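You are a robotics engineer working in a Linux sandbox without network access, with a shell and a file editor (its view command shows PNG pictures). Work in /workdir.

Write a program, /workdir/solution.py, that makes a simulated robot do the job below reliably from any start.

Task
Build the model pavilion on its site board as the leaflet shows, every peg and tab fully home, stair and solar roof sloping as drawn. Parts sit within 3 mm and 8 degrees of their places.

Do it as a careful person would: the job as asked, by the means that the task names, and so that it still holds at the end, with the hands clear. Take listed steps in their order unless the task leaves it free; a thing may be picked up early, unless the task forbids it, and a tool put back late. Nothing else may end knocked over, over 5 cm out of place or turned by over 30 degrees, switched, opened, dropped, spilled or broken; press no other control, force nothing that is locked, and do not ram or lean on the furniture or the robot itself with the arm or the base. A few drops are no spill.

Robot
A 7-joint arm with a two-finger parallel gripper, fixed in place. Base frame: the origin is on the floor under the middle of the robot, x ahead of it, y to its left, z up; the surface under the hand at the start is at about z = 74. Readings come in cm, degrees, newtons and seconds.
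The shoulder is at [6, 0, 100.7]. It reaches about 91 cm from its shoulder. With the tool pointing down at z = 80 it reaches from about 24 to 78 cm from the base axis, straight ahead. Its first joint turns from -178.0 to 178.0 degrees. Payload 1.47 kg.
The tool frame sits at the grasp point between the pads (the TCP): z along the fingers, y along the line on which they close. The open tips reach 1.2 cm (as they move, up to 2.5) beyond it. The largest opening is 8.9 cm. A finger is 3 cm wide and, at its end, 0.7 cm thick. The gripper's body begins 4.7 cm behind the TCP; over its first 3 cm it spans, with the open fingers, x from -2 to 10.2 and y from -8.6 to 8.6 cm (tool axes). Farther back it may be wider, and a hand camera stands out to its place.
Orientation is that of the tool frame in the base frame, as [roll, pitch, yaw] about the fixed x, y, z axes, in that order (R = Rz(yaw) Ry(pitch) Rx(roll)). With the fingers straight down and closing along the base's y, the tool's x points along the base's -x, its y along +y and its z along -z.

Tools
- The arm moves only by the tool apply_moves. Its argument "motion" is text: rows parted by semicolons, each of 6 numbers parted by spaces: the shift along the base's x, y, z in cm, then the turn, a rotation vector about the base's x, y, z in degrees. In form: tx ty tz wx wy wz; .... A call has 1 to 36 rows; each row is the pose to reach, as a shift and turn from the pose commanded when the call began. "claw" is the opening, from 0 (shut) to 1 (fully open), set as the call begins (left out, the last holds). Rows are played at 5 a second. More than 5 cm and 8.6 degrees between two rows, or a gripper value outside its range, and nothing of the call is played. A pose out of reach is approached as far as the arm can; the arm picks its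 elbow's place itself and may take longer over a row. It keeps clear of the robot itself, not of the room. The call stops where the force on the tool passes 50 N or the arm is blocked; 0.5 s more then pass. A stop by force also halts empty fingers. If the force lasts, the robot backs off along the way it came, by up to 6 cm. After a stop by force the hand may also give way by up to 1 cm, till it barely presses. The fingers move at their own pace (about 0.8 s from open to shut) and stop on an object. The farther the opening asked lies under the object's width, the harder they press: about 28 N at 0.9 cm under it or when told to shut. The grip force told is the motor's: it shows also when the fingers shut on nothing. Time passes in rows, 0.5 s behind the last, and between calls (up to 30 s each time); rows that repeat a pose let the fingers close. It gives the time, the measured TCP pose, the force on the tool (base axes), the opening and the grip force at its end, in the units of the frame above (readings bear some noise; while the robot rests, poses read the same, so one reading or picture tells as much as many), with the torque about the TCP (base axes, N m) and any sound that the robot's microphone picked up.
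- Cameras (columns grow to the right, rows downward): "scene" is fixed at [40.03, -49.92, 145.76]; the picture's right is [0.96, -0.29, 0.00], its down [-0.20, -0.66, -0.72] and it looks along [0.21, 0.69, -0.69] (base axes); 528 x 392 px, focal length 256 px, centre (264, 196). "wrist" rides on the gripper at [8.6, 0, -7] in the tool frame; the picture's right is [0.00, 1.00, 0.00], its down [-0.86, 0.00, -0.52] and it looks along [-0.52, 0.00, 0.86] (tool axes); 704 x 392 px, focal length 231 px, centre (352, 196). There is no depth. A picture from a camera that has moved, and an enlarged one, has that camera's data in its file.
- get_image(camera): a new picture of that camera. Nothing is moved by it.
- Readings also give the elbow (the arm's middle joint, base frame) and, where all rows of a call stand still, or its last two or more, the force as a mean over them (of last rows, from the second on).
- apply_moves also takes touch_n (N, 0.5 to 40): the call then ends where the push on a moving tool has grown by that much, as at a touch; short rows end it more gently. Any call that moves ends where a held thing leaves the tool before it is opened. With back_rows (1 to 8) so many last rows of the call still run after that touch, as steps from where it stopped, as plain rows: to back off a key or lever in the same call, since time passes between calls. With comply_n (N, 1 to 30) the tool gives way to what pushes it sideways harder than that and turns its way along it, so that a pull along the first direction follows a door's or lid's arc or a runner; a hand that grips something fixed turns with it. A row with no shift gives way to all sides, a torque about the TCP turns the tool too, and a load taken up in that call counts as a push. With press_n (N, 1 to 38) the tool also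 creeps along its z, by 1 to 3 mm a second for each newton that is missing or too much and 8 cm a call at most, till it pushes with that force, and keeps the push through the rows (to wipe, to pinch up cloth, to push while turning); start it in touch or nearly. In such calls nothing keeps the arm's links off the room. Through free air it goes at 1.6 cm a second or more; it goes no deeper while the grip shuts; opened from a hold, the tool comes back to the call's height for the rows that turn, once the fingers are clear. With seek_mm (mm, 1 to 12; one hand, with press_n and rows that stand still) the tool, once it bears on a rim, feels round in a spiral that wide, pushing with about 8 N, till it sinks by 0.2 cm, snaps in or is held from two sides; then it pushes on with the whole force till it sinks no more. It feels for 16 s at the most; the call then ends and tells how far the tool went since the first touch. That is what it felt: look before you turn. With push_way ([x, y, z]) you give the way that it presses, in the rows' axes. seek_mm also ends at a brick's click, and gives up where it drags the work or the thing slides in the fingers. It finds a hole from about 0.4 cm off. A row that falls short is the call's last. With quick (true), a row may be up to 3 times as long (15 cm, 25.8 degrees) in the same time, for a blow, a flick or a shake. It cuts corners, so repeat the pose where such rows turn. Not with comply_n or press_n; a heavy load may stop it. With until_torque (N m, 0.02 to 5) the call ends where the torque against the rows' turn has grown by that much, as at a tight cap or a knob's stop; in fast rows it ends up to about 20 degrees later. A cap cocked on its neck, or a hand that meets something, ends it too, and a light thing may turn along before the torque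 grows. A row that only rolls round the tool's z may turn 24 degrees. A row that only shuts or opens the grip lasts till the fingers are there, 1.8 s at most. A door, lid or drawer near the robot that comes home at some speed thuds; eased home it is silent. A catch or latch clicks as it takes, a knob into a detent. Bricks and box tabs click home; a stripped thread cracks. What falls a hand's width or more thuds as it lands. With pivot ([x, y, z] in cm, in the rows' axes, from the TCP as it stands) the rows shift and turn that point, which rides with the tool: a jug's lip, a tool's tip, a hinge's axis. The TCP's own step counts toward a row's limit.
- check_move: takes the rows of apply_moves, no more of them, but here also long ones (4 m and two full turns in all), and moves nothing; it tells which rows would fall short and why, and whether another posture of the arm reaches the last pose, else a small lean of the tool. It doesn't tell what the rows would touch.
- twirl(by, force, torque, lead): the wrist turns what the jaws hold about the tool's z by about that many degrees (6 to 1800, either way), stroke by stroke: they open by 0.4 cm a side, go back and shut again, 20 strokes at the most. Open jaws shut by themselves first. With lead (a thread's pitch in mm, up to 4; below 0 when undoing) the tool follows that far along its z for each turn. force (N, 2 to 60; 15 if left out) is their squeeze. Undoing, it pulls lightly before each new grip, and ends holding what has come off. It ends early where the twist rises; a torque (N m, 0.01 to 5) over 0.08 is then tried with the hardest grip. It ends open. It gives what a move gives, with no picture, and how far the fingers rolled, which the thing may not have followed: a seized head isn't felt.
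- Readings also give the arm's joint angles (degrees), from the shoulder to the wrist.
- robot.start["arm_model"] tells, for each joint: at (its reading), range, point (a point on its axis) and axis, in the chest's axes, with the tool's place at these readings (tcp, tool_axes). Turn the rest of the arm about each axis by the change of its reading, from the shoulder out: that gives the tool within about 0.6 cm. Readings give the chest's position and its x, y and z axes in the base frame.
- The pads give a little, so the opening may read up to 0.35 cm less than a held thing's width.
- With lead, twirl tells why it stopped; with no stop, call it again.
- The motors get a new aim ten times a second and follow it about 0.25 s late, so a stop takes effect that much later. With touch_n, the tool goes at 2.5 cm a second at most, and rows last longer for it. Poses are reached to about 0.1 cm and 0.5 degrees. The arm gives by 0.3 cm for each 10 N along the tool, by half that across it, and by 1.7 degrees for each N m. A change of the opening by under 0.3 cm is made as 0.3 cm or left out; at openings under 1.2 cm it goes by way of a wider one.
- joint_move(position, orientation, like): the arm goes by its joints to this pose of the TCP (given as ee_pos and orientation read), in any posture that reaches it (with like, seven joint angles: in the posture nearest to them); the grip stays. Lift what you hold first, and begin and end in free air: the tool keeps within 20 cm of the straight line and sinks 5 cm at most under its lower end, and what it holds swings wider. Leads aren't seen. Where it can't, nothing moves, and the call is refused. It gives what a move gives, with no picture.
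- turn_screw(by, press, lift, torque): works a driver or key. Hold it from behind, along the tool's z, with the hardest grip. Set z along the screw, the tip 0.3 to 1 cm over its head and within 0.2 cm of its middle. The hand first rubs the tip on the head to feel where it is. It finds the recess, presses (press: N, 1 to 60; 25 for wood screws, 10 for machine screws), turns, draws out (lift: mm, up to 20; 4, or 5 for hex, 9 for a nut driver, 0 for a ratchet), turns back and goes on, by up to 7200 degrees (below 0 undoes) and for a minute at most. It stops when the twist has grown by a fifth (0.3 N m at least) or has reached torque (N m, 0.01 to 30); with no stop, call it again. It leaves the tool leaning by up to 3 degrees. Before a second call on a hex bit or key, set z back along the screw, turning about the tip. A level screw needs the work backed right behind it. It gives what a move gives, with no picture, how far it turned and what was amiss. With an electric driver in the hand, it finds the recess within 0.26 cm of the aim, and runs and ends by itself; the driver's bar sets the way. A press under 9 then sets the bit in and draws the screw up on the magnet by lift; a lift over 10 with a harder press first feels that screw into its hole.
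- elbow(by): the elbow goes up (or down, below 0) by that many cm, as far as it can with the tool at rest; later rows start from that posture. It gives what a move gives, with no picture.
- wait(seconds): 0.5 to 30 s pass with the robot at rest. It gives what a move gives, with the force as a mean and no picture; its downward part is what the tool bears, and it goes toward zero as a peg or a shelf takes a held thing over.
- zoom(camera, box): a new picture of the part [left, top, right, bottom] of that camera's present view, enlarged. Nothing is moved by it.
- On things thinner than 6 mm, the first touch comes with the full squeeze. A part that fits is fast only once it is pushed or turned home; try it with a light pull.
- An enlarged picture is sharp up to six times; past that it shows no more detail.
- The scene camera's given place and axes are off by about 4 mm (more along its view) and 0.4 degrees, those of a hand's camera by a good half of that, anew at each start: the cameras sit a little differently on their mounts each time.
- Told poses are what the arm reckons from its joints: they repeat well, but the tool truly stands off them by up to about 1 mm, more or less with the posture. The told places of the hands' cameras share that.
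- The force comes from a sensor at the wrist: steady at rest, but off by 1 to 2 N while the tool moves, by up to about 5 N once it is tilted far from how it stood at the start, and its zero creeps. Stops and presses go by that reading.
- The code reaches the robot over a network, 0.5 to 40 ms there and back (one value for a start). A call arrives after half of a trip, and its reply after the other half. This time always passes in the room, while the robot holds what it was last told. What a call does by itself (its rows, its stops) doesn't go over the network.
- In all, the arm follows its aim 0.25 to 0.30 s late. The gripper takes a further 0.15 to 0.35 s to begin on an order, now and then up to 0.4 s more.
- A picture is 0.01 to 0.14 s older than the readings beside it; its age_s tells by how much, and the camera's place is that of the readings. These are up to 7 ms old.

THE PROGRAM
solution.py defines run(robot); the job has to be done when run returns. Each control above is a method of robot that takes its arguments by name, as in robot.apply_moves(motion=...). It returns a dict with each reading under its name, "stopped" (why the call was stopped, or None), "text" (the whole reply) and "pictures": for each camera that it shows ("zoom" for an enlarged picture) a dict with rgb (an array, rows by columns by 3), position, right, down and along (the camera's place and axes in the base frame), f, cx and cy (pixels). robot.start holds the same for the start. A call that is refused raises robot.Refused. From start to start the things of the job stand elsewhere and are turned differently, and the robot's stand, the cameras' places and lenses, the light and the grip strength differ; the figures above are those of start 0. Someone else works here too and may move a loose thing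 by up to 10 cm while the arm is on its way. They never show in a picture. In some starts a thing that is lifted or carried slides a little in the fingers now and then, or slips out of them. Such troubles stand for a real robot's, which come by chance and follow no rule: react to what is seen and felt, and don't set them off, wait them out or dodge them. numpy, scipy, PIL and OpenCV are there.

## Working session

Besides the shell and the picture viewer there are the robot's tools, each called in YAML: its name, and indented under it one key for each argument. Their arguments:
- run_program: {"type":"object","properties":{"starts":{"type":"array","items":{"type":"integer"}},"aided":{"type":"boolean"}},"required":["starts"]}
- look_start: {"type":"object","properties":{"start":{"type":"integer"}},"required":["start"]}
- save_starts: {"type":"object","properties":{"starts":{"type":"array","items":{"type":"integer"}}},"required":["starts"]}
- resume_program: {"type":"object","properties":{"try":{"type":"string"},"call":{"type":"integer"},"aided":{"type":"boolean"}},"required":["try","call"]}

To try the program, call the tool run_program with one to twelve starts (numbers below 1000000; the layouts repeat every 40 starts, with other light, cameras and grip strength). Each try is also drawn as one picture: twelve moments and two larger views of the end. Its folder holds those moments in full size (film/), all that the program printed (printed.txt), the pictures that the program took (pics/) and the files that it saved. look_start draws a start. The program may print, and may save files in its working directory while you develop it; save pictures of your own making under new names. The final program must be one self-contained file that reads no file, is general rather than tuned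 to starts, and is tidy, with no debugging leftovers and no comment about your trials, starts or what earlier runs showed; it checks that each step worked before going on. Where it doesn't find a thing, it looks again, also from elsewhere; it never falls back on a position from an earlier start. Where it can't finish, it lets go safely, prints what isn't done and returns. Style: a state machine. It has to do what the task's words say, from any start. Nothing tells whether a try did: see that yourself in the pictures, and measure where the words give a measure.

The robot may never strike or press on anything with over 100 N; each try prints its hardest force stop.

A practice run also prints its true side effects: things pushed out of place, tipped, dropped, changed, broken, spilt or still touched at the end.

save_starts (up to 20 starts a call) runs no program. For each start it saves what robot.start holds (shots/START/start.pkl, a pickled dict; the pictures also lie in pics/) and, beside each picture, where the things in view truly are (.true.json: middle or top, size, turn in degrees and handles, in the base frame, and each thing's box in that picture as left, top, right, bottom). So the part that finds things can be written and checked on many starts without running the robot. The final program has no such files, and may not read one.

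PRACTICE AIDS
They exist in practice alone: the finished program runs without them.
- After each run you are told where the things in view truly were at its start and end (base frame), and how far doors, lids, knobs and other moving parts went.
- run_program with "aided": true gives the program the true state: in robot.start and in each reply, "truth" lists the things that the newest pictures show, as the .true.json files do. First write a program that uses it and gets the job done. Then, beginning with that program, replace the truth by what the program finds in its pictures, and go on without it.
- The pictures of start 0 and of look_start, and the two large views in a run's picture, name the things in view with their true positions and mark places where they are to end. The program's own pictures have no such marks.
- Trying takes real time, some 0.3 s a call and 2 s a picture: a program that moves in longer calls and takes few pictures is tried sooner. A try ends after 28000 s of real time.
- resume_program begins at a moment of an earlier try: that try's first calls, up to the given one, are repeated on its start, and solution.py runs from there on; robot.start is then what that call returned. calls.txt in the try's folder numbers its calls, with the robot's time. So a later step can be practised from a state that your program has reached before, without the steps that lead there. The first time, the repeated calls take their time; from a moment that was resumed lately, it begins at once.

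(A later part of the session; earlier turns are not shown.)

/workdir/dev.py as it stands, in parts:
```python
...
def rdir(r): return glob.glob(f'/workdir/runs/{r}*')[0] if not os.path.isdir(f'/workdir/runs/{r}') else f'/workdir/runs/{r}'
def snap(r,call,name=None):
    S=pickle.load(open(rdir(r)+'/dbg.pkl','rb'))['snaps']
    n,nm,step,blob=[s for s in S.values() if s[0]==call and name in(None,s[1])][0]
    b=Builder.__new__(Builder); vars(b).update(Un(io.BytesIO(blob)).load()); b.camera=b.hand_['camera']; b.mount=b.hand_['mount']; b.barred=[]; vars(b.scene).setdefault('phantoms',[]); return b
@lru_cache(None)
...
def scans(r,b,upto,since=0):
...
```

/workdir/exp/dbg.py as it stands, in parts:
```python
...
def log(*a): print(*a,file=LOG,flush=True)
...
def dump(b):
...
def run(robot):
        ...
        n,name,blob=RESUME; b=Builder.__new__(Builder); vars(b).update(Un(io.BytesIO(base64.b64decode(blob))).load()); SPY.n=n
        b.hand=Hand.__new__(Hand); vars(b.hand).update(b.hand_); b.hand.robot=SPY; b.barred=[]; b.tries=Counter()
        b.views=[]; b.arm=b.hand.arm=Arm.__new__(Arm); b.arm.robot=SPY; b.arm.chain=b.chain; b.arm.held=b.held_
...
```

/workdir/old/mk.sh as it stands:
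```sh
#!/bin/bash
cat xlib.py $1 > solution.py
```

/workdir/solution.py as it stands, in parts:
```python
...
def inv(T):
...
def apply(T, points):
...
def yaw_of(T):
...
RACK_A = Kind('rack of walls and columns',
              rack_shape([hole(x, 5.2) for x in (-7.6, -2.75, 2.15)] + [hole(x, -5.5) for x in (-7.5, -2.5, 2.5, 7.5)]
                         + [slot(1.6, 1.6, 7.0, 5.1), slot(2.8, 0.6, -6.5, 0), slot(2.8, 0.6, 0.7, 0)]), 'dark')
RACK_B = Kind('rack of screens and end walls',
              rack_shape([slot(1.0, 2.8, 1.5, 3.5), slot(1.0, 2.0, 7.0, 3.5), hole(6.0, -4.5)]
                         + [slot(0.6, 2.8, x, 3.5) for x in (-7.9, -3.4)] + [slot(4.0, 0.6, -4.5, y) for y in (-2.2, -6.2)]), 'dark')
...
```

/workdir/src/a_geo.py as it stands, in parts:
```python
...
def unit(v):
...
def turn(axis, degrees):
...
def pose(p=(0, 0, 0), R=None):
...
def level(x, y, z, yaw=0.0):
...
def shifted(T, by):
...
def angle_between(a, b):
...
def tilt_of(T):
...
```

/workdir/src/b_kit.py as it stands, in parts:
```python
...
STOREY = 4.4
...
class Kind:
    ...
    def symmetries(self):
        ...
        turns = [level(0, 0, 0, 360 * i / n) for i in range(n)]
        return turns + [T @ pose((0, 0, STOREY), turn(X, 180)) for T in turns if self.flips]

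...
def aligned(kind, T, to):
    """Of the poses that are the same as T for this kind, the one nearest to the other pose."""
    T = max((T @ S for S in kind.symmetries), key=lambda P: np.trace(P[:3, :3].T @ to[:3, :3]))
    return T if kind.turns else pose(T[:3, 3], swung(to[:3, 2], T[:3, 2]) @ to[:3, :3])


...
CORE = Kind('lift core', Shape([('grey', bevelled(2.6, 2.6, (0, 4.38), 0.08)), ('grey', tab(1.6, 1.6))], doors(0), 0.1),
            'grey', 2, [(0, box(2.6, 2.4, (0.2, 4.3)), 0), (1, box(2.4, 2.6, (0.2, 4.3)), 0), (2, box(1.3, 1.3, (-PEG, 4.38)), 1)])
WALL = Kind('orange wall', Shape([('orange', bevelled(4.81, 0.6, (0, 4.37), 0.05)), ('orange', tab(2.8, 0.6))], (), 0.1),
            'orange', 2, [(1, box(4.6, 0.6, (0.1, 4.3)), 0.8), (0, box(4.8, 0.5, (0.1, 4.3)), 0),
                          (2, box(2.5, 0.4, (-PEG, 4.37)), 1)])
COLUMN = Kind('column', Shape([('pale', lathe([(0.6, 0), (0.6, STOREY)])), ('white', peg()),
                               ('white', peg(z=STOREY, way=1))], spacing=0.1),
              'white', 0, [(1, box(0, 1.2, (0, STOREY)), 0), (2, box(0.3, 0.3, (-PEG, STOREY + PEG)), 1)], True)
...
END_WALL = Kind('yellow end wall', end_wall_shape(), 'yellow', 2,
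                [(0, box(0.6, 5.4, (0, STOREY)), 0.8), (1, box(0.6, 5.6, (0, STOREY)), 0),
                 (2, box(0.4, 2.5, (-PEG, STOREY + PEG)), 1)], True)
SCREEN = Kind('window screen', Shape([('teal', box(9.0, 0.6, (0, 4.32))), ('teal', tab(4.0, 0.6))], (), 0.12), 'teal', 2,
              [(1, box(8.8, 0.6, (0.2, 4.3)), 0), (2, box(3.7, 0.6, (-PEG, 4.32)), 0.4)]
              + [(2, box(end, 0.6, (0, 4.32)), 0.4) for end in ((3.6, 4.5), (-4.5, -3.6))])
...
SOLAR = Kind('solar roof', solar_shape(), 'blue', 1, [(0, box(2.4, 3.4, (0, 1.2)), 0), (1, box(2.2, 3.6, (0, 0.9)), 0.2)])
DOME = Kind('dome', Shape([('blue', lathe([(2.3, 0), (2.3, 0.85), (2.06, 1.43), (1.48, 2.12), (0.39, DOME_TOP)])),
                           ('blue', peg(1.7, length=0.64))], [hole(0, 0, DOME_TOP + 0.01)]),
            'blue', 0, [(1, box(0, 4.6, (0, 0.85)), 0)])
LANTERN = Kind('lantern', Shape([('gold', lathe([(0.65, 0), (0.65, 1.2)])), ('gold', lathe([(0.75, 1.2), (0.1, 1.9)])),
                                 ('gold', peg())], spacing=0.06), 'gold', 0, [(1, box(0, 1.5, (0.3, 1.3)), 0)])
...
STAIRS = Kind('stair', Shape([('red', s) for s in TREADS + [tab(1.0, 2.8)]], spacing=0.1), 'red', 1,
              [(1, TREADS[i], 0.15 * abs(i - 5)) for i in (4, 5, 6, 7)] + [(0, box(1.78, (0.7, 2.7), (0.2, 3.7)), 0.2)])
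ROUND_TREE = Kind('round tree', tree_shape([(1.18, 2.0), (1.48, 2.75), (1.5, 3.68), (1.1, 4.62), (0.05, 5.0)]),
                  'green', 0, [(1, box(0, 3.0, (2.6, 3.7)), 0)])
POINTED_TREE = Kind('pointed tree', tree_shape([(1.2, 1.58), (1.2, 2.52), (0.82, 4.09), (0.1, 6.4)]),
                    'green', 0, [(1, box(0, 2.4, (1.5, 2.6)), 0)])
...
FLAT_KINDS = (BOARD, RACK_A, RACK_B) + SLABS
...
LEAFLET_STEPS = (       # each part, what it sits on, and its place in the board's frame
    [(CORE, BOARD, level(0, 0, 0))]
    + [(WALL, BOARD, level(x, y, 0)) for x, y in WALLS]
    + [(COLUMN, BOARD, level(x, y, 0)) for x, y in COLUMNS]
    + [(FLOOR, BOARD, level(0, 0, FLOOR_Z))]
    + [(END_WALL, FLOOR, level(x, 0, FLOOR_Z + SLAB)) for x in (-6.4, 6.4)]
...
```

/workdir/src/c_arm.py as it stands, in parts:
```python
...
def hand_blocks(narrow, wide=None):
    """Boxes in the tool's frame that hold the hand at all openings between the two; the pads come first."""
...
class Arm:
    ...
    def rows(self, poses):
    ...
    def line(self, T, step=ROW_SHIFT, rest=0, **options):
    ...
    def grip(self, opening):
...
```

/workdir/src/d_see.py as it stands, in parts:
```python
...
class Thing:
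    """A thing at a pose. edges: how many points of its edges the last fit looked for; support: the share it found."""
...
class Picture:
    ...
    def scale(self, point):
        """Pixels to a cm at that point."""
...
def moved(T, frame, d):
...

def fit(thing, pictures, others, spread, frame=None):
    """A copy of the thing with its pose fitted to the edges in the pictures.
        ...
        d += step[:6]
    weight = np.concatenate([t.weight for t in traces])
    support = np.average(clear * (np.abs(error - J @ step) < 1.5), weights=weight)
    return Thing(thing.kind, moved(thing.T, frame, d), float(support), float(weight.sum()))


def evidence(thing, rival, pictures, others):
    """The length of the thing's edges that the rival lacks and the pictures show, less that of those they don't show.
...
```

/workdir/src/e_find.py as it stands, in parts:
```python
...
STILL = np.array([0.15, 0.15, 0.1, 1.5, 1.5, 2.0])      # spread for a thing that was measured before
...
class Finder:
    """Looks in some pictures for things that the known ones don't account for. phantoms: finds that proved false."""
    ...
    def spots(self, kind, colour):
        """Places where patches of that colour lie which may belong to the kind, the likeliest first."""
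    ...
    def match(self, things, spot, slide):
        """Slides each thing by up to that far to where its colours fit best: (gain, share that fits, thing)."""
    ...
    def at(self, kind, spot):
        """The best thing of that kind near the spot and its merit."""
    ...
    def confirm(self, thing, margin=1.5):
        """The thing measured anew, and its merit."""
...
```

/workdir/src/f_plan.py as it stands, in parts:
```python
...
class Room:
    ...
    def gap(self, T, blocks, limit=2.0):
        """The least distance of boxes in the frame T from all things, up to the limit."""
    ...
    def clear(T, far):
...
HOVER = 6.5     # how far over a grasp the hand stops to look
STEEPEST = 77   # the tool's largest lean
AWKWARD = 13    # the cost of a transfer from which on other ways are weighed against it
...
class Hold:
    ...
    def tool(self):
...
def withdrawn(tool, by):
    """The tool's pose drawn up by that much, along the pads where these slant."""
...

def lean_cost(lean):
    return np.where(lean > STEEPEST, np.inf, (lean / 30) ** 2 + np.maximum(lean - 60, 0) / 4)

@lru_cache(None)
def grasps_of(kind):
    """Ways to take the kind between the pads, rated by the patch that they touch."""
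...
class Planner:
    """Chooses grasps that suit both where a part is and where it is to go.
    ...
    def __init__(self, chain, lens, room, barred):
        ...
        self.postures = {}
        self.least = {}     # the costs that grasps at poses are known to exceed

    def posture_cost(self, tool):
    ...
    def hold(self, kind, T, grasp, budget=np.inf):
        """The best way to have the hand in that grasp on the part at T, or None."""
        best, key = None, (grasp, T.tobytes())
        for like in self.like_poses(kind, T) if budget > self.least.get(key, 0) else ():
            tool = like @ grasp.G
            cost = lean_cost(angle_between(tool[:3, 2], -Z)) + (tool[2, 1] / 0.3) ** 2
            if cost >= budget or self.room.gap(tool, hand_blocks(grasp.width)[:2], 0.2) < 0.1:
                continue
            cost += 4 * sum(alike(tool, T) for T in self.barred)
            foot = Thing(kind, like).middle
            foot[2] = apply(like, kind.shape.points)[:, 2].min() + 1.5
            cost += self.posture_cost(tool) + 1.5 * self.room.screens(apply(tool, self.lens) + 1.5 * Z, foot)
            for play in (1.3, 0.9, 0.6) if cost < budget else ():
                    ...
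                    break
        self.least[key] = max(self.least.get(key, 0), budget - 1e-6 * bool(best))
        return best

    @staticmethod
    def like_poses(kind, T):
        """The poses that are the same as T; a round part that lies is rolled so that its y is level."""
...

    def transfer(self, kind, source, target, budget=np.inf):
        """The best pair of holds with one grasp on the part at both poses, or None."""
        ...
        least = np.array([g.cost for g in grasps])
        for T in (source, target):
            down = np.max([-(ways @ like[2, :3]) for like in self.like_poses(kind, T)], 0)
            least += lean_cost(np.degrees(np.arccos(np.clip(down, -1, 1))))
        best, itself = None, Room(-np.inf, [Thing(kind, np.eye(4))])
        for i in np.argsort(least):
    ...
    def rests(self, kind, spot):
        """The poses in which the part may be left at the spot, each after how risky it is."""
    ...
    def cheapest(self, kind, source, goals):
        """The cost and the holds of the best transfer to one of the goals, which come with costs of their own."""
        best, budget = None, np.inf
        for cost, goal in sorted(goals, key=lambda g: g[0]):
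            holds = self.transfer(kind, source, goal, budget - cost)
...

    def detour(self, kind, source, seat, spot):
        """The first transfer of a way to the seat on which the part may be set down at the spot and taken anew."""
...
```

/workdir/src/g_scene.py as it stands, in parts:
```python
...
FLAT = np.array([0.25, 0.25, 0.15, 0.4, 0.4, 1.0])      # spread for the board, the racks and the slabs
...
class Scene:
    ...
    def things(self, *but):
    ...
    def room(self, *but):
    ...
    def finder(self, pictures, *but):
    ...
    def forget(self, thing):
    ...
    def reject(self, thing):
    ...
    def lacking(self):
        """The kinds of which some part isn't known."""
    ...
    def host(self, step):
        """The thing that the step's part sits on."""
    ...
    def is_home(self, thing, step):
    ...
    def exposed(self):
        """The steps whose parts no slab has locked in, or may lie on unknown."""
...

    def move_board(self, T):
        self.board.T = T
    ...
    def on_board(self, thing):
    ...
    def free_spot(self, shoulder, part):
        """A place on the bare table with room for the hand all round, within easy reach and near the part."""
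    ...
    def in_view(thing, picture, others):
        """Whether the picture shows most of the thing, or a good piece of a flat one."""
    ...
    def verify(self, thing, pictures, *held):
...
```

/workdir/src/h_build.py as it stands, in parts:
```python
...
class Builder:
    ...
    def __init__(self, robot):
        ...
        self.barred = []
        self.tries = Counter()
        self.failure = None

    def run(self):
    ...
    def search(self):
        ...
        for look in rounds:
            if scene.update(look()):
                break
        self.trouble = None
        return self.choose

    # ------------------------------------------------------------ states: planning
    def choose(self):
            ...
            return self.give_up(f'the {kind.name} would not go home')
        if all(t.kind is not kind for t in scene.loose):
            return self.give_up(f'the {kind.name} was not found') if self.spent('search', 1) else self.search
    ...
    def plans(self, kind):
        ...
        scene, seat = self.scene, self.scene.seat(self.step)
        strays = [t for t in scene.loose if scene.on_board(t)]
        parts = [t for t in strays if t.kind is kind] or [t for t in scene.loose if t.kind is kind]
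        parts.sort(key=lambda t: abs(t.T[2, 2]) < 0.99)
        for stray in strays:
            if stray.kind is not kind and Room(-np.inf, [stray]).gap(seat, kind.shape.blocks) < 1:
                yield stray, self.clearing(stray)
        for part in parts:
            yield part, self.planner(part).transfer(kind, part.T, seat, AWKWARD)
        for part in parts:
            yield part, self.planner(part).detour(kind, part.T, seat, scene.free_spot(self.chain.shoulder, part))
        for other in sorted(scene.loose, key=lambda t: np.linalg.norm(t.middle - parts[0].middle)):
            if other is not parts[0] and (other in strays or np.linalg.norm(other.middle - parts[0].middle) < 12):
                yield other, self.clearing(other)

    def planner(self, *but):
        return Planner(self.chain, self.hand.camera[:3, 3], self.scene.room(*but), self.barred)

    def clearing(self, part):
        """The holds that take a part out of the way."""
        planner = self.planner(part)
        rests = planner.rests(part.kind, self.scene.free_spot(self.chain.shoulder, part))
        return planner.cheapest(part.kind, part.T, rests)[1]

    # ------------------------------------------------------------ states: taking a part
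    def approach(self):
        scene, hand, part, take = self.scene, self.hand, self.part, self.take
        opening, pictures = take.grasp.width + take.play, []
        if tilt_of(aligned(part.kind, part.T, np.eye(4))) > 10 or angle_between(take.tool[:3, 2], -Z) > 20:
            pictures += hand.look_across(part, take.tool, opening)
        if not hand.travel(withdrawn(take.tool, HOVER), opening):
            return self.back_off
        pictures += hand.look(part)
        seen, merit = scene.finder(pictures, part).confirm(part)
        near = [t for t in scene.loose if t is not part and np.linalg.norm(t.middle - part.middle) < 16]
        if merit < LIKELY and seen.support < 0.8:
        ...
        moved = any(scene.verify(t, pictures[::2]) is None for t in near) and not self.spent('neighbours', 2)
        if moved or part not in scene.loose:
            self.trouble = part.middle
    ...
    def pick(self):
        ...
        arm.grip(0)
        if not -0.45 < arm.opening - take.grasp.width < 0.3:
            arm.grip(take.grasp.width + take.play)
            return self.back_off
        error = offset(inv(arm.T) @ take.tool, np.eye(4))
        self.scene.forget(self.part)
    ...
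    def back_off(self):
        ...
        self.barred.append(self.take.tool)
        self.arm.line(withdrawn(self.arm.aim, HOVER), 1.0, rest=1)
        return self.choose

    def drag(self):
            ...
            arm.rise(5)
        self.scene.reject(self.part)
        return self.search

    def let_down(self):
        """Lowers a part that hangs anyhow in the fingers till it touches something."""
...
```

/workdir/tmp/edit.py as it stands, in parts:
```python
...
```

```bash
cd /workdir; cat > tmp/y2.py <<'E'
# features of true and false finds, from logged searches
from dev import *
import dev,inspect
src=open('src/d_see.py').read(); i=src.index('def fit('); j=src.index('def evidence(')
code=src[i:j].replace("    return Thing(thing.kind, moved(thing.T, frame, d), float(support), float(weight.sum()))",
"""    r=Thing(thing.kind, moved(thing.T, frame, d), float(support), float(weight.sum()))
    r.raw=np.array([clear*(np.abs(error-J@step)<1.5),clear*(np.abs(error-J@step)<2.0),weight,trust,np.concatenate([t.crease for t in traces])],np.float16); return r""")
exec(code,vars(dev)); fit=dev.fit
def feats(t,P,F):
    if not hasattr(t,'raw'): return None
    m=F.match([t],t.middle,0)
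    return dict(kind=t.kind.name,sup=t.support,raw=t.raw,edges=t.edges,col=m[0][1] if m else 0,views=len(P),tilt=tilt_of(t.T),mid=t.middle)
out=[]
for r in sys.argv[2:]:
    S=list(pickle.load(open(rdir(r)+'/dbg.pkl','rb'))['snaps'].values())
    for i,s in enumerate(S[:-1]):
        if s[1]!='search' or S[i+1][1]!='choose' or S[i+1][0]-s[0]>23: continue
        try:
            b=snap(r,S[i+1][0],'choose'); sc=b.scene; P=scans(r,b,S[i+1][0],s[0])
        except Exception as e: print('skip',r,s[0],e); continue
        if sc.lacking() or not P: continue
        t0=time.time(); rows=[]
        for t in sc.things(sc.leaflet):
            if t not in sc.built.values() or any(sc.built.get(k) is t for k in sc.exposed()):
                others=sc.things(t); Q=[p for p in P if p.scale(t.middle)>7]
                if not any(sc.in_view(t,p,others) for p in Q): continue
                F=Finder(Q,sc.table,others); sp=FLAT if t.kind in FLAT_KINDS else STILL; g=fit(t,Q,others,sp); rows.append(('true',g,feats(g,Q,F)))
                if t.kind is not COLUMN:
                    g=fit(Thing(t.kind,shifted(t.T,turn(Z,s[0]*37)[0]*(2+0.5*t.kind.shape.radius))),Q,others,sp); rows.append(('empty',g,feats(g,Q,F)))
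        F=sc.finder(P)
        for kind in (COLUMN,CORE,SOLAR,LANTERN,ROUND_TREE,POINTED_TREE,END_WALL,WALL,DOME,SCREEN,STAIRS):
            for spot in F.spots(kind,kind.colour)[:2 if kind in(COLUMN,CORE) else 1]:
                g,m=F.at(kind,spot)
                if g is not None and g.edges: rows.append(('false',g,feats(g,P,F)))
        out+=[(r,s[0],S[i+1][0],l,g.T,f) for l,g,f in rows if f]
        print(r,s[0],len(rows),'%.0fs'%(time.time()-t0),flush=True)
        pickle.dump(out,open(f'tmp/y2_{sys.argv[1]}.pkl','wb'))
E
pkill -f y2.py; (timeout 1100 python3 tmp/y2.py a 027_start12 027_start10 026_start11 025_start3 > tmp/y2a.log 2>&1 &) ; (timeout 1100 python3 tmp/y2.py b 027_start13 027_start14 026_start12 026_start14 025_start9 > tmp/y2b.log 2>&1 &); sleep 120; cat tmp/y2a.log tmp/y2b.log
```

```text
027_start12 120 37 18s
027_start12 203 42 21s
027_start12 280 37 22s
027_start12 334 41 21s
027_start12 430 25 21s
027_start13 176 38 26s
027_start13 249 29 20s
027_start13 457 37 19s
027_start13 612 33 17s
027_start13 705 27 14s
027_start13 759 26 20s
```

```bash
cd /workdir; sleep 560; wc -l tmp/y2?.log
```

```text
  36 tmp/y2a.log
  34 tmp/y2b.log
  70 total
```

```bash
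cd /workdir; sleep 200; cat > tmp/y3.py <<'E'
import pickle,numpy as np
np.set_printoptions(suppress=True,precision=2,linewidth=200)
D=pickle.load(open('tmp/y2_a.pkl','rb'))+pickle.load(open('tmp/y2_b.pkl','rb'))
def M(f):
    o15,o2,w,u,cr=f['raw'].astype(float); g=np.sqrt(w*u)
    k=lambda o,a:np.where(cr>0,a+(1-a)*o,1)
    return [np.average(o15,weights=w),np.average(o15,weights=w*k(o15,0.3)),np.average(o15,weights=u*k(o15,0.3)),np.average(o2,weights=w*k(o2,0.3)),np.average(o2,weights=u*k(o2,0.3))]
for kind in sorted({d[5]['kind'] for d in D}):
    T=np.array([M(d[5]) for d in D if d[5]['kind']==kind and d[3]=='true' and d[5]['sup']>0.5]); F=np.array([M(d[5]) for d in D if d[5]['kind']==kind and d[3]!='true' and (kind!='column' or d[5]['sup']<0.57)])
    if len(T) and len(F): print('%-12s'%kind[:12],'%3d'%len(T),'true p3',np.percentile(T,3,0),'p50',np.percentile(T,50,0)[[0,4]],'| %3d'%len(F),'false p95',np.percentile(F,95,0),'max',F.max(0)[[0,4]])
E
python3 tmp/y3.py
```

```text
column       142 true p3 [0.68 0.75 0.75 0.8  0.81] p50 [0.84 0.89] | 115 false p95 [0.41 0.46 0.45 0.51 0.51] max [0.56 0.62]
dome          44 true p3 [0.78 0.79 0.79 0.86 0.86] p50 [0.93 0.97] |  44 false p95 [0.32 0.32 0.32 0.37 0.37] max [0.36 0.45]
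lantern       53 true p3 [0.84 0.88 0.88 0.92 0.92] p50 [0.91 0.95] |  51 false p95 [0.45 0.47 0.47 0.54 0.53] max [0.61 0.69]
lift core     36 true p3 [0.71 0.81 0.81 0.88 0.87] p50 [0.79 0.92] | 116 false p95 [0.49 0.61 0.59 0.65 0.64] max [0.71 0.79]
orange wall   74 true p3 [0.67 0.79 0.78 0.86 0.85] p50 [0.82 0.96] |  74 false p95 [0.42 0.56 0.53 0.59 0.57] max [0.59 0.66]
pointed tree  66 true p3 [0.82 0.85 0.83 0.91 0.9 ] p50 [0.9  0.96] |  74 false p95 [0.49 0.5  0.52 0.58 0.59] max [0.71 0.75]
rack of scre  71 true p3 [0.79 0.79 0.77 0.87 0.86] p50 [0.91 0.96] |  71 false p95 [0.29 0.32 0.35 0.35 0.36] max [0.34 0.5 ]
rack of wall  74 true p3 [0.78 0.81 0.82 0.88 0.88] p50 [0.9  0.95] |  74 false p95 [0.26 0.27 0.26 0.29 0.29] max [0.43 0.45]
roof          67 true p3 [0.86 0.87 0.84 0.92 0.91] p50 [0.92 0.97] |  66 false p95 [0.32 0.36 0.31 0.41 0.35] max [0.48 0.48]
round tree   120 true p3 [0.76 0.81 0.81 0.87 0.87] p50 [0.92 0.97] | 128 false p95 [0.36 0.38 0.39 0.42 0.43] max [0.58 0.76]
site board    76 true p3 [0.78 0.82 0.82 0.89 0.9 ] p50 [0.9  0.96] |  76 false p95 [0.29 0.32 0.29 0.35 0.33] max [0.37 0.42]
solar roof    63 true p3 [0.77 0.79 0.8  0.87 0.87] p50 [0.92 0.97] |  66 false p95 [0.36 0.4  0.4  0.46 0.45] max [0.49 0.58]
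stair         47 true p3 [0.8  0.83 0.83 0.86 0.87] p50 [0.91 0.97] |  47 false p95 [0.3  0.32 0.36 0.37 0.41] max [0.39 0.49]
upper floor   56 true p3 [0.78 0.81 0.83 0.87 0.88] p50 [0.87 0.94] |  56 false p95 [0.25 0.29 0.28 0.33 0.32] max [0.29 0.36]
window scree  83 true p3 [0.81 0.87 0.85 0.92 0.91] p50 [0.94 0.98] |  82 false p95 [0.73 0.83 0.82 0.88 0.85] max [0.94 0.99]
yellow end w  78 true p3 [0.78 0.84 0.84 0.88 0.88] p50 [0.91 0.96] |  78 false p95 [0.36 0.43 0.42 0.49 0.48] max [0.44 0.55]
```

```bash
cd /workdir; cat > tmp/e1.py <<'E'
import sys; sys.path.insert(0,'tmp')
from edit import *
sub('src/d_see.py',"""    weight = np.concatenate([t.weight for t in traces])
    support = np.average(clear * (np.abs(error - J @ step) < 1.5), weights=weight)
""","""    faint = thing.kind is COLUMN    # white and round, it shows a soft outline and hardly a crease
    weight, crease = (np.concatenate(values) for values in zip(*[(t.weight, t.crease) for t in traces]))
    shown = clear * (np.abs(error - J @ step) < (2.0 if faint else 1.5))
    support = np.average(shown, weights=weight * np.where(faint & crease, 0.3 + 0.7 * shown, 1))
""")
sub('src/g_scene.py',"""    def move_board(self, T):""","""    def removable(self):
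        \"\"\"The built parts that could be drawn out again as they stand.\"\"\"
        hosts = [self.host(step) for step in self.built]
        return [t for step, t in self.built.items() if step in self.exposed() and t not in hosts]

    def move_board(self, T):""")
f='src/h_build.py'
sub(f,"""        self.tries = Counter()
""","""        self.tries = Counter()
        self.stuck = Counter()  # how often there was no way to take a part of each kind
""")
sub(f,"""            if scene.update(look()):
                break
        self.trouble = None
""","""            if scene.update(look()):
                break
        else:
            scene.phantoms.clear()
        self.trouble = None
""")
between(f,"        if all(t.kind is not kind for t in scene.loose):","    def planner(self","""        strays = [t for t in scene.loose if scene.on_board(t)]
        parts = [t for t in strays if t.kind is not kind] or strays or [t for t in scene.loose if t.kind is kind]
        if not parts:
            return self.give_up(f'the {kind.name} was not found') if self.spent('search', 2) else self.search
        for self.part, holds in self.plans(sorted(parts, key=lambda t: abs(t.T[2, 2]) < 0.99)):
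            if holds:
                self.take, self.put = holds
                self.seating = scene.is_home(Thing(self.part.kind, self.put.T), self.step)
                return self.approach
        self.part = parts[0]
        self.stuck[self.part.kind] += 1
        return self.give_up(f'there is no way to take the {self.part.kind.name}') if self.stuck[self.part.kind] > 8 else self.drag

    def plans(self, parts):
        \"\"\"What to move next so that one of the parts gets home or off the board, best first: a part and its holds or None.\"\"\"
        scene, seat, first = self.scene, self.scene.seat(self.step), parts[0]
        if first.kind is LEAFLET_STEPS[self.step][0]:
            for part in parts:
                yield part, self.planner(part).transfer(part.kind, part.T, seat, AWKWARD)
            for part in parts:
                yield part, self.planner(part).detour(part.kind, part.T, seat, scene.free_spot(self.chain.shoulder, part))
        else:
            for part in parts:
                yield part, self.clearing(part)
        others = scene.loose + scene.removable() * (self.stuck[first.kind] > 1)
        distances = {t: np.linalg.norm(t.middle - first.middle) for t in others if t is not first}
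        near = sorted((t for t in distances if distances[t] < 12), key=distances.get)
        for other in sorted(near, key=lambda t: not self.planner(first, t).transfer(first.kind, first.T, first.T)):
            yield other, self.clearing(other)

""")
sub(f,"""        seen, merit = scene.finder(pictures, part).confirm(part)
""","""        seen, merit = scene.finder(pictures, part).confirm(scene.verify(part, pictures) or part)
""")
sub(f,"if moved or part not in scene.loose:","if moved or part not in scene.parts:")
sub(f,"""        if not -0.45 < arm.opening - take.grasp.width < 0.3:
            arm.grip(take.grasp.width + take.play)
            return self.back_off
""","""        if arm.opening < 0.2:
            self.scene.reject(self.part)
            self.trouble = self.part.middle
        if not -0.45 < arm.opening - take.grasp.width < 0.3:
            arm.grip(take.grasp.width + take.play)
            return self.back_off
""")
sub(f,"""        self.arm.line(withdrawn(self.arm.aim, HOVER), 1.0, rest=1)
        return self.choose
""","""        self.arm.line(withdrawn(self.arm.aim, HOVER), 1.0, rest=1)
        return self.choose if self.trouble is None else self.search
""")
sub(f,"""        self.scene.reject(self.part)
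        return self.search

    def let_down""","""        (self.scene.forget if self.part.support > 0.7 else self.scene.reject)(self.part)
        self.trouble = self.part.middle
        return self.search

    def let_down""")
sub('dev.py',"b.barred=[];","b.barred=[]; vars(b).setdefault('stuck',Counter());")
E
python3 tmp/e1.py; cat > tmp/y4.py <<'E'
from dev import *
r='027_start10'; b=snap(r,493,'choose'); sc=b.scene
class H: camera=b.camera
b.hand=H; b.tries=Counter(); b.stuck[COLUMN]=2
for i in range(5):
    t0=time.time(); s=b.choose(); print(s.__name__,b.step,b.part.kind.name,b.part.middle,b.part in sc.loose,b.seating,'%.0fs'%(time.time()-t0),'lean %.0f'%angle_between(b.take.tool[:3,2],-Z),b.take.cost,b.take.play)
    if s!=b.approach: break
    sc.forget(b.part); sc.loose.append(Thing(b.part.kind,b.put.T))
E
python3 tmp/y4.py
```

```text
approach 6 column [ 52.467 -18.92   78.064] False False 281s lean 0 0.23945194650410617 1.3
approach 4 column [ 51.213 -16.739  76.464] True False 44s lean 0 0.3680950525100574 1.3
approach 4 column [54.261 40.486 76.785] True True 1s lean 0 1.2087020273554572e-10 1.3
approach 6 column [42.133 40.12  74.637] True True 4s lean 45 3.234753656564046 1.3
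approach 7 upper floor [65.124 21.092 76.607] True True 1s lean 0 0.00617486738287365 1.3
```

```bash
cd /workdir; cat > tmp/y5.py <<'E'
from dev import *
import cProfile,pstats
r='027_start10'; b=snap(r,493,'choose'); sc=b.scene
class H: camera=b.camera
b.hand=H; part=[t for t in sc.loose if sc.on_board(t)][0]; print(len(grasps_of(COLUMN)))
for other in sc.removable():
    for budget in (13,26):
        t0=time.time(); h=b.planner(part,other).transfer(COLUMN,part.T,part.T,budget); print(other.kind.name,budget,h and (h[0].cost,h[0].grasp.cost),'%.1fs'%(time.time()-t0))
cProfile.run('b.planner(part).transfer(COLUMN,part.T,part.T)','tmp/prof'); pstats.Stats('tmp/prof').sort_stats('cumtime').print_stats(12)
E
python3 tmp/y5.py | cut -c1-150
```

```text
3012
lift core 13 (np.float64(1.6975852069069632), np.float64(4.5779503854245185)) 8.7s
lift core 26 (np.float64(1.6975852069069632), np.float64(4.5779503854245185)) 8.6s
orange wall 13 (np.float64(0.7025566019749614), np.float64(4.358568582800293)) 4.6s
orange wall 26 (np.float64(0.7025566019749614), np.float64(4.358568582800293)) 4.9s
orange wall 13 None 6.1s
orange wall 26 None 7.4s
column 13 None 6.0s
column 26 None 7.1s
column 13 (np.float64(0.3680950525100574), np.float64(5.166548189253472)) 4.3s
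column 26 (np.float64(0.3680950525100574), np.float64(5.166548189253472)) 4.5s
column 13 None 4.9s
column 26 None 6.0s
Thu Dec 31 15:04:00 2026    tmp/prof

         15080738 function calls in 11.286 seconds

   Ordered by: cumulative time
   List reduced from 101 to 12 due to restriction <12>

   ncalls  tottime  percall  cumtime  percall filename:lineno(function)
        1    0.000    0.000   11.286   11.286 {built-in method builtins.exec}
        1    0.001    0.001   11.286   11.286 <string>:1(<module>)
        1    0.019    0.019   11.284   11.284 /workdir/src/f_plan.py:213(transfer)
     2872    0.549    0.000   10.681    0.004 /workdir/src/f_plan.py:180(hold)
   137856    0.610    0.000    6.572    0.000 /workdir/src/a_geo.py:57(angle_between)
    54984    0.575    0.000    3.094    0.000 /workdir/src/f_plan.py:23(gap)
    54984    0.773    0.000    1.760    0.000 /workdir/src/f_plan.py:16(nearness)
   404362    1.011    0.000    1.011    0.000 {method 'reduce' of 'numpy.ufunc' objects}
     2874    0.195    0.000    0.557    0.000 /workdir/src/f_plan.py:205(like_poses)
```

```bash
cd /workdir; cat > tmp/e2.py <<'E'
import sys; sys.path.insert(0,'tmp')
from edit import *
f='src/f_plan.py'
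between(f,"        best, key = None, (grasp, T.tobytes())","            cost += 4 * sum(alike","""        best, key = None, (grasp, T.tobytes())
        if budget <= self.least.get(key, 0):
            return None
        likes = like_poses(kind, T)
        tools = likes @ grasp.G
        costs = lean_cost(tools[:, 2, 2]) + (tools[:, 2, 1] / 0.3) ** 2
        for like, tool, cost in sorted(zip(likes, tools, costs), key=lambda way: way[2]):
            if cost >= budget or self.room.gap(tool, hand_blocks(grasp.width)[:2], 0.2) < 0.1:
                continue
""")
between(f,"    @staticmethod\n    def like_poses","    def transfer","")
between(f,"def lean_cost(lean):","@lru_cache(None)\ndef grasps_of",'''def lean_cost(rise):
    """The cost of a tool whose direction has that upward part."""
    lean = np.degrees(np.arccos(np.clip(-rise, -1, 1)))
    return np.where(lean > STEEPEST, np.inf, (lean / 30) ** 2 + np.maximum(lean - 60, 0) / 4)


def like_poses(kind, T):
    """The poses that are the same as T; a round part that lies is rolled so that its y is level."""
    if not kind.turns and abs(T[2, 2]) < 0.99:
        y = unit([-T[1, 2], T[0, 2], 0])
        T = pose(T[:3, 3], np.c_[np.cross(y, T[:3, 2]), y, T[:3, 2]])
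    return T @ kind.symmetries


''')
sub(f,"""        for T in (source, target):
            down = np.max([-(ways @ like[2, :3]) for like in self.like_poses(kind, T)], 0)
            least += lean_cost(np.degrees(np.arccos(np.clip(down, -1, 1))))
""","""        for T in (source, target):
            least += lean_cost((like_poses(kind, T)[:, 2, :3] @ ways.T).min(0))
""")
sub('src/b_kit.py',"return turns + [T @ pose((0, 0, STOREY), turn(X, 180)) for T in turns if self.flips]","return np.array(turns + [T @ pose((0, 0, STOREY), turn(X, 180)) for T in turns if self.flips])")
sub('src/b_kit.py',"""    T = max((T @ S for S in kind.symmetries), key=lambda P: np.trace(P[:3, :3].T @ to[:3, :3]))
""","""    T = max(T @ kind.symmetries, key=lambda P: np.trace(P[:3, :3].T @ to[:3, :3]))
""")
E
python3 tmp/e2.py; pgrep -fa y2.py; python3 tmp/y5.py | cut -c1-150; python3 tmp/y4.py
```

```text
3012
lift core 13 (np.float64(1.6975852069069606), np.float64(4.5779503854245185)) 5.7s
lift core 26 (np.float64(1.6975852069069606), np.float64(4.5779503854245185)) 5.5s
orange wall 13 (np.float64(0.7025566019749603), np.float64(4.358568582800293)) 2.0s
orange wall 26 (np.float64(0.7025566019749603), np.float64(4.358568582800293)) 2.0s
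orange wall 13 None 2.1s
orange wall 26 None 2.8s
column 13 None 2.2s
column 26 None 2.7s
column 13 (np.float64(0.3680950525100563), np.float64(5.166548189253472)) 1.7s
column 26 (np.float64(0.3680950525100563), np.float64(5.166548189253472)) 2.0s
column 13 None 2.0s
column 26 None 2.8s
Thu Dec 31 15:04:53 2026    tmp/prof

         2191034 function calls in 3.429 seconds

   Ordered by: cumulative time
   List reduced from 96 to 12 due to restriction <12>

   ncalls  tottime  percall  cumtime  percall filename:lineno(function)
        1    0.000    0.000    3.429    3.429 {built-in method builtins.exec}
        1    0.000    0.000    3.428    3.428 <string>:1(<module>)
        1    0.013    0.013    3.427    3.427 /workdir/src/f_plan.py:218(transfer)
    54984    0.543    0.000    2.937    0.000 /workdir/src/f_plan.py:23(gap)
     2872    0.078    0.000    2.872    0.001 /workdir/src/f_plan.py:190(hold)
    54984    0.734    0.000    1.689    0.000 /workdir/src/f_plan.py:16(nearness)
   404362    1.007    0.000    1.007    0.000 {method 'reduce' of 'numpy.ufunc' objects}
   113872    0.045    0.000    0.417    0.000 {method 'max' of 'numpy.ndarray' objects}
   113856    0.045    0.000    0.367    0.000 {method 'all' of 'numpy.ndarray' objects}
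   172746    0.064    0.000    0.339    0.000 {method 'min' of 'numpy.ndarray' objects}


approach 6 column [ 52.467 -18.92   78.064] False False 227s lean 0 0.2394519465041064 1.3
approach 4 column [ 51.213 -16.739  76.464] True False 22s lean 0 0.3680950525100563 1.3
approach 4 column [54.261 40.486 76.785] True True 1s lean 0 1.2087109091396542e-10 1.3
approach 6 column [42.133 40.12  74.637] True True 2s lean 45 3.234753656564046 1.3
approach 7 upper floor [65.124 21.092 76.607] True True 0s lean 0 0.006174867382874316 1.3
```

```bash
cd /workdir; cat > tmp/y5.py <<'E'
from dev import *
import cProfile,pstats
r='027_start10'; b=snap(r,493,'choose'); sc=b.scene
class H: camera=b.camera
b.hand=H; b.tries=Counter(); b.stuck[COLUMN]=2
tr=Planner.transfer
def transfer(s,kind,a,c,budget=np.inf):
    t0=time.time(); h=tr(s,kind,a,c,budget)
    if time.time()-t0>1: print(sys._getframe(1).f_code.co_name,kind.name,a[:3,3],c[:3,3],c[2,2].round(1),round(budget,1),bool(h),'%.1fs'%(time.time()-t0),flush=True)
    return h
Planner.transfer=transfer
b.choose()
E
timeout 400 python3 tmp/y5.py | cut -c1-150
```

```text
plans column [ 51.278 -18.938  76.465] [ 44.475 -18.92   75.833] 1.0 13 False 1.3s
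detour column [ 51.278 -18.938  76.465] [ 51.278 -18.938  76.465] -0.0 inf False 2.8s
<lambda> column [ 51.278 -18.938  76.465] [ 51.278 -18.938  76.465] -0.0 inf True 2.0s
<lambda> column [ 51.278 -18.938  76.465] [ 51.278 -18.938  76.465] -0.0 inf True 2.1s
<lambda> column [ 51.278 -18.938  76.465] [ 51.278 -18.938  76.465] -0.0 inf True 5.6s
<lambda> column [ 51.278 -18.938  76.465] [ 51.278 -18.938  76.465] -0.0 inf False 2.8s
<lambda> column [ 51.278 -18.938  76.465] [ 51.278 -18.938  76.465] -0.0 inf False 2.7s
cheapest column [ 52.475 -18.92   75.864] [52.576 39.071 74.637] 0.0 inf False 54.5s
cheapest column [ 52.475 -18.92   75.864] [54.069 38.294 74.637] 0.0 inf True 23.2s
cheapest column [ 52.475 -18.92   75.864] [55.675 38.8   74.637] 0.0 8.6 True 20.0s
cheapest column [ 52.475 -18.92   75.864] [56.452 40.294 74.637] 0.0 7.8 False 19.7s
cheapest column [ 52.475 -18.92   75.864] [55.946 41.9   74.637] 0.0 7.8 False 20.3s
cheapest column [ 52.475 -18.92   75.864] [54.453 42.677 74.637] 0.0 7.8 False 20.6s
cheapest column [ 52.475 -18.92   75.864] [52.847 42.171 74.637] 0.0 7.8 True 21.2s
cheapest column [ 52.475 -18.92   75.864] [52.069 40.677 74.637] 0.0 7.8 False 20.7s
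```

```bash
cd /workdir; cat > tmp/e3.py <<'E'
import sys; sys.path.insert(0,'tmp')
from edit import *
f='src/f_plan.py'
sub(f,"""        self.least = {}     # the costs that grasps at poses are known to exceed
""","""        self.rated = {}     # for grasps at poses: the least cost that they may have, and the hold if it is known
""")
sub(f,"""        best, key = None, (grasp, T.tobytes())
        if budget <= self.least.get(key, 0):
            return None
""","""        least, best = self.rated.get((grasp, T.tobytes()), (0, None))
        if best or budget <= least:
            return best if budget > least else None
""")
sub(f,"""        self.least[key] = max(self.least.get(key, 0), budget - 1e-6 * bool(best))
""","""        self.rated[grasp, T.tobytes()] = budget, best
""")
between(f,"        best, budget = None, np.inf\n        for cost, goal in sorted(goals","    def detour","""        best, goals = None, sorted(goals, key=lambda g: g[0])
        for allowance in (5, 10, np.inf) if goals else ():
            budget = goals[0][0] + allowance
            for cost, goal in goals:
                holds = self.transfer(kind, source, goal, budget - cost)
                if holds:
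                    best, budget = holds, cost + holds[0].grasp.cost + holds[0].cost + holds[1].cost
            if best:
                return budget, best
        return np.inf, None

""")
sub(f,"def clearing","def clearing") if False else None
sub('src/h_build.py',"""        rests = planner.rests(part.kind, self.scene.free_spot(self.chain.shoulder, part))
        return planner.cheapest""","""        rests = planner.rests(part.kind, self.scene.free_spot(self.chain.shoulder, part))
        return planner.cheapest""")
E
python3 tmp/e3.py; time python3 tmp/y4.py
cat > tmp/y6.py <<'E'
# replays all slow 'choose' states of logged runs
from dev import *
import re
for r in sys.argv[1:]:
    L=[l for l in open(rdir(r)+'/log.txt') if l.startswith('[') or l.startswith('  grasp')]
    for i,l in enumerate(L[:-2]):
        if l.startswith('[choose]'):
            nxt=next(x for x in L[i+1:] if x.startswith('[')); dt=int(nxt.split('real=')[1])-int(l.split('real=')[1])
            if dt>8:
                b=snap(r,int(l.split()[4]),'choose'); b.tries=Counter()
                class H: camera=b.camera
                b.hand=H; t0=time.time(); s=b.choose()
                print(r,l.split()[4],'was %ds now %.0fs'%(dt,time.time()-t0),s.__name__,b.part.kind.name,'%.2f %.2f %.2f'%(b.take.grasp.cost,b.take.cost,b.put.cost),b.seating,'|',*re.findall(r'costs (\S+ \S+ \S+).*(seat|rest)',L[i+1]),flush=True)
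E
timeout 500 python3 tmp/y6.py 027_start12 027_start14
```

```text
approach 6 column [ 52.467 -18.92   78.064] False False 19s lean 0 0.2394519465041064 1.3
approach 4 column [ 51.213 -16.739  76.464] True False 21s lean 0 0.3680950525100563 1.3
approach 4 column [54.261 40.486 76.785] True True 1s lean 0 1.2087109091396542e-10 1.3
approach 6 column [42.133 40.12  74.637] True True 2s lean 45 3.234753656564046 1.3
approach 7 upper floor [65.124 21.092 76.607] True True 0s lean 0 0.006174867382874316 1.3
027_start12 160 was 38s now 27s approach orange wall 4.00 5.17 1.12 False | ('4.00 5.17 1.12', 'rest')
027_start12 224 was 32s now 25s approach orange wall 2.73 2.63 4.64 False | ('2.73 2.63 4.64', 'rest')
027_start12 451 was 11s now 4s approach column 2.39 3.39 2.25 True | ('2.39 3.39 2.25', 'seat')
027_start12 651 was 10s now 6s approach column 0.62 1.29 2.23 True | ('0.62 1.29 2.23', 'seat')
027_start12 1346 was 93s now 92s approach stair 2.00 0.39 0.33 False | ('2.00 0.39 0.33', 'rest')
027_start12 1469 was 11s now 9s approach round tree 1.68 0.35 0.83 True | ('1.68 0.35 0.83', 'seat')
027_start14 120 was 49s now 34s approach lift core 0.59 0.01 0.28 False | ('0.59 0.01 0.28', 'rest')
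027_start14 384 was 84s now 33s approach column 1.97 1.66 4.57 False | ('1.97 1.66 4.57', 'rest')
027_start14 428 was 73s now 38s approach column 1.93 0.87 0.71 False | ('1.93 0.87 0.71', 'rest')
027_start14 535 was 12s now 3s approach column 2.58 3.36 5.20 True | ('2.58 3.36 5.20', 'seat')
027_start14 677 was 17s now 4s approach stair 1.28 0.03 0.29 False | ('1.28 0.03 0.29', 'rest')
027_start14 727 was 70s now 39s approach window screen 4.38 6.68 1.35 False | ('4.38 6.68 1.35', 'rest')
real	0m43.267s
user	0m43.275s
sys	0m0.100s
```

```bash
cd /workdir; cat > exp/scen2.py <<'E'
def SCEN(b):
    sc=b.scene; done=set(); rng=np.random.default_rng(int(abs(sc.board.T[0,3])*1000) if sc.board else 0)
    def jolt(t):
        M=pose(t.middle+rng.uniform(5,9)*turn(Z,rng.uniform(0,360))[0],turn(Z,rng.uniform(-15,15)))@pose(-t.middle)
        log('  !! jolt',t.kind.name,apply(M,t.middle)-t.middle,yaw_of(M)); return M
    while True:
        n=len(sc.built)
        if n not in done:
            done.add(n)
            if n in(2,9): sc.move_board(jolt(sc.board)@sc.board.T)
            if n in(1,8):
                rack=[r for r in sc.racks if r.kind is (RACK_A if n==1 else RACK_B)][0]; M=jolt(rack)
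                for t in sc.loose:
                    if (np.abs(apply(inv(rack.T),t.middle)[:2])<[10.5,8]).all(): t.T=M@t.T
                rack.T=M@rack.T
            if n in(7,12,13):
                t=[t for t in sc.loose if t.kind is LEAFLET_STEPS[n][0]][0]; t.T=jolt(t)@t.T
        yield b.choose
E
sed -i "s/b.barred=\[\]; b.tries=Counter()/b.barred=[]; b.tries=Counter(); b.stuck=Counter()/" exp/dbg.py; ./mk.sh 14; cat exp/scen2.py >> solution.py; python3 -c "import solution"
```

```text
(no output)
```

run_program:
  starts: [15,16]

```text
start 15: the program ran to its end; ended at 780 s after 580 calls; force stops 0; side effects: none; picture: runs/028_start15/film.png
truly, at the start (base frame, cm): model site board middle [43.9, 38.6, 74.9], turned 46.0 degrees; grey lift core middle [37.4, 57.5, 76.5], turned -171.0 degrees; orange wall middle [16.3, 51.6, 76.9], turned -45.0 degrees; yellow end wall middle [57.6, 14.9, 77.2], turned -44.0 degrees; teal window screen middle [56.1, 8.4, 76.9], turned -44.0 degrees; orange wall middle [21.4, 46.5, 76.9], turned -45.0 degrees; yellow end wall middle [60.8, 11.8, 77.2], turned -44.0 degrees; teal window screen middle [53.4, 5.5, 76.9], turned -44.0 degrees; pointed tree middle [36.5, 64.6, 77.5], turned -141.0 degrees; red stair middle [74.2, -6.6, 76.8], turned 147.0 degrees; solar roof middle [52.9, 20.7, 75.1], turned 140.0 degrees; gold lantern middle [47.6, 23.3, 75.2], turned 120.0 degrees; white upper floor middle [24.0, 70.6, 76.5], turned -28.0 degrees; grey roof middle [65.8, 29.6, 74.9], turned 9.0 degrees; blue dome middle [80.1, 3.5, 75.5], turned -11.0 degrees; model parts holder middle [60.9, 6.8, 74.5], turned -44.0 degrees
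truly, at the end (base frame, cm): model site board middle [43.9, 38.6, 74.9], turned 46.0 degrees; yellow end wall middle [36.7, 33.3, 83.0], turned 46.0 degrees; round tree middle [30.0, 50.6, 76.8], turned -63.0 degrees; orange wall middle [42.7, 33.8, 77.7], turned -134.0 degrees; yellow end wall middle [45.6, 42.5, 83.0], turned -134.0 degrees; teal window screen middle [44.0, 35.1, 82.7], turned 46.0 degrees; round tree middle [9.9, 59.9, 76.8], turned 154.0 degrees; red stair middle [74.2, -6.6, 76.8], turned 147.0 degrees; solar roof middle [52.9, 20.7, 75.1], turned 140.0 degrees; white upper floor middle [41.1, 37.9, 82.7], turned 46.0 degrees; grey roof middle [41.2, 37.9, 86.1], turned 46.0 degrees; blue dome middle [39.8, 36.5, 87.8], turned 51.0 degrees; model parts holder middle [20.8, 47.0, 74.5], turned -45.0 degrees; leaflet middle [72.8, 53.3, 87.3], turned -47.0 degrees; model parts holder middle [60.9, 6.8, 74.5], turned -44.0 degrees
built 14 real 892 s 0:hops5 2:sear 2:sear 7:sear 8:sear 9:set_ 9:lay_ 9:sear 12:sear 13:sear

start 16: the program ran to its end; ended at 1031 s after 719 calls; force stops 0; side effects: none; picture: runs/028_start16/film.png
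truly, at the start (base frame, cm): model site board middle [37.5, -12.3, 74.9], turned 17.0 degrees; grey lift core middle [41.0, 33.7, 76.5], turned -45.0 degrees; white column middle [27.5, 25.5, 77.2], turned -95.0 degrees; white column middle [27.1, 20.5, 77.2], turned -95.0 degrees; white column middle [26.6, 15.5, 77.2], turned -95.0 degrees; white column middle [26.1, 10.6, 77.2], turned -95.0 degrees; orange wall middle [32.9, 24.0, 76.9], turned -95.0 degrees; yellow end wall middle [36.5, -30.5, 77.2], turned -90.0 degrees; teal window screen middle [30.8, -34.0, 76.9], turned -90.0 degrees; round tree middle [37.7, 28.3, 76.8], turned 161.0 degrees; orange wall middle [32.2, 16.8, 76.9], turned -95.0 degrees; yellow end wall middle [36.5, -35.0, 77.2], turned -90.0 degrees; teal window screen middle [26.8, -34.0, 76.9], turned -90.0 degrees; round tree middle [50.4, 5.1, 76.8], turned 109.0 degrees; pointed tree middle [58.7, -15.1, 77.5], turned -3.0 degrees; red stair middle [48.3, -57.9, 76.8], turned -70.0 degrees
truly, at the end (base frame, cm): model site board middle [37.5, -12.3, 74.9], turned 17.0 degrees; white column middle [39.7, -5.9, 78.0], turned -47.0 degrees; white column middle [27.5, -9.6, 78.0], turned -163.0 degrees; orange wall middle [35.3, -7.2, 77.7], turned -163.0 degrees; yellow end wall middle [28.7, -13.4, 83.0], turned 17.0 degrees; teal window screen middle [33.7, -7.8, 82.7], turned 17.0 degrees; round tree middle [37.7, 28.3, 76.8], turned 161.0 degrees; yellow end wall middle [40.9, -9.8, 83.0], turned 17.0 degrees; round tree middle [50.4, 5.1, 76.8], turned 109.0 degrees; pointed tree middle [59.7, 19.5, 77.5], turned 27.0 degrees; white upper floor middle [34.8, -11.6, 82.7], turned 17.0 degrees; grey roof middle [34.8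, -11.6, 86.1], turned 17.0 degrees; blue dome middle [32.9, -12.3, 87.8], turned 174.0 degrees; model parts holder middle [33.0, -38.5, 74.5], turned -90.0 degrees; model parts holder middle [32.3, 17.5, 74.5], turned -95.0 degrees
built 14 real 1274 s 0:sear 1:sear 2:sear 2:sear 4:reco 4:sear 5:drag 5:sear 7:sear 8:sear 9:lay_ 9:set_ 9:lay_ 9:sear 12:sear 13:sear
```

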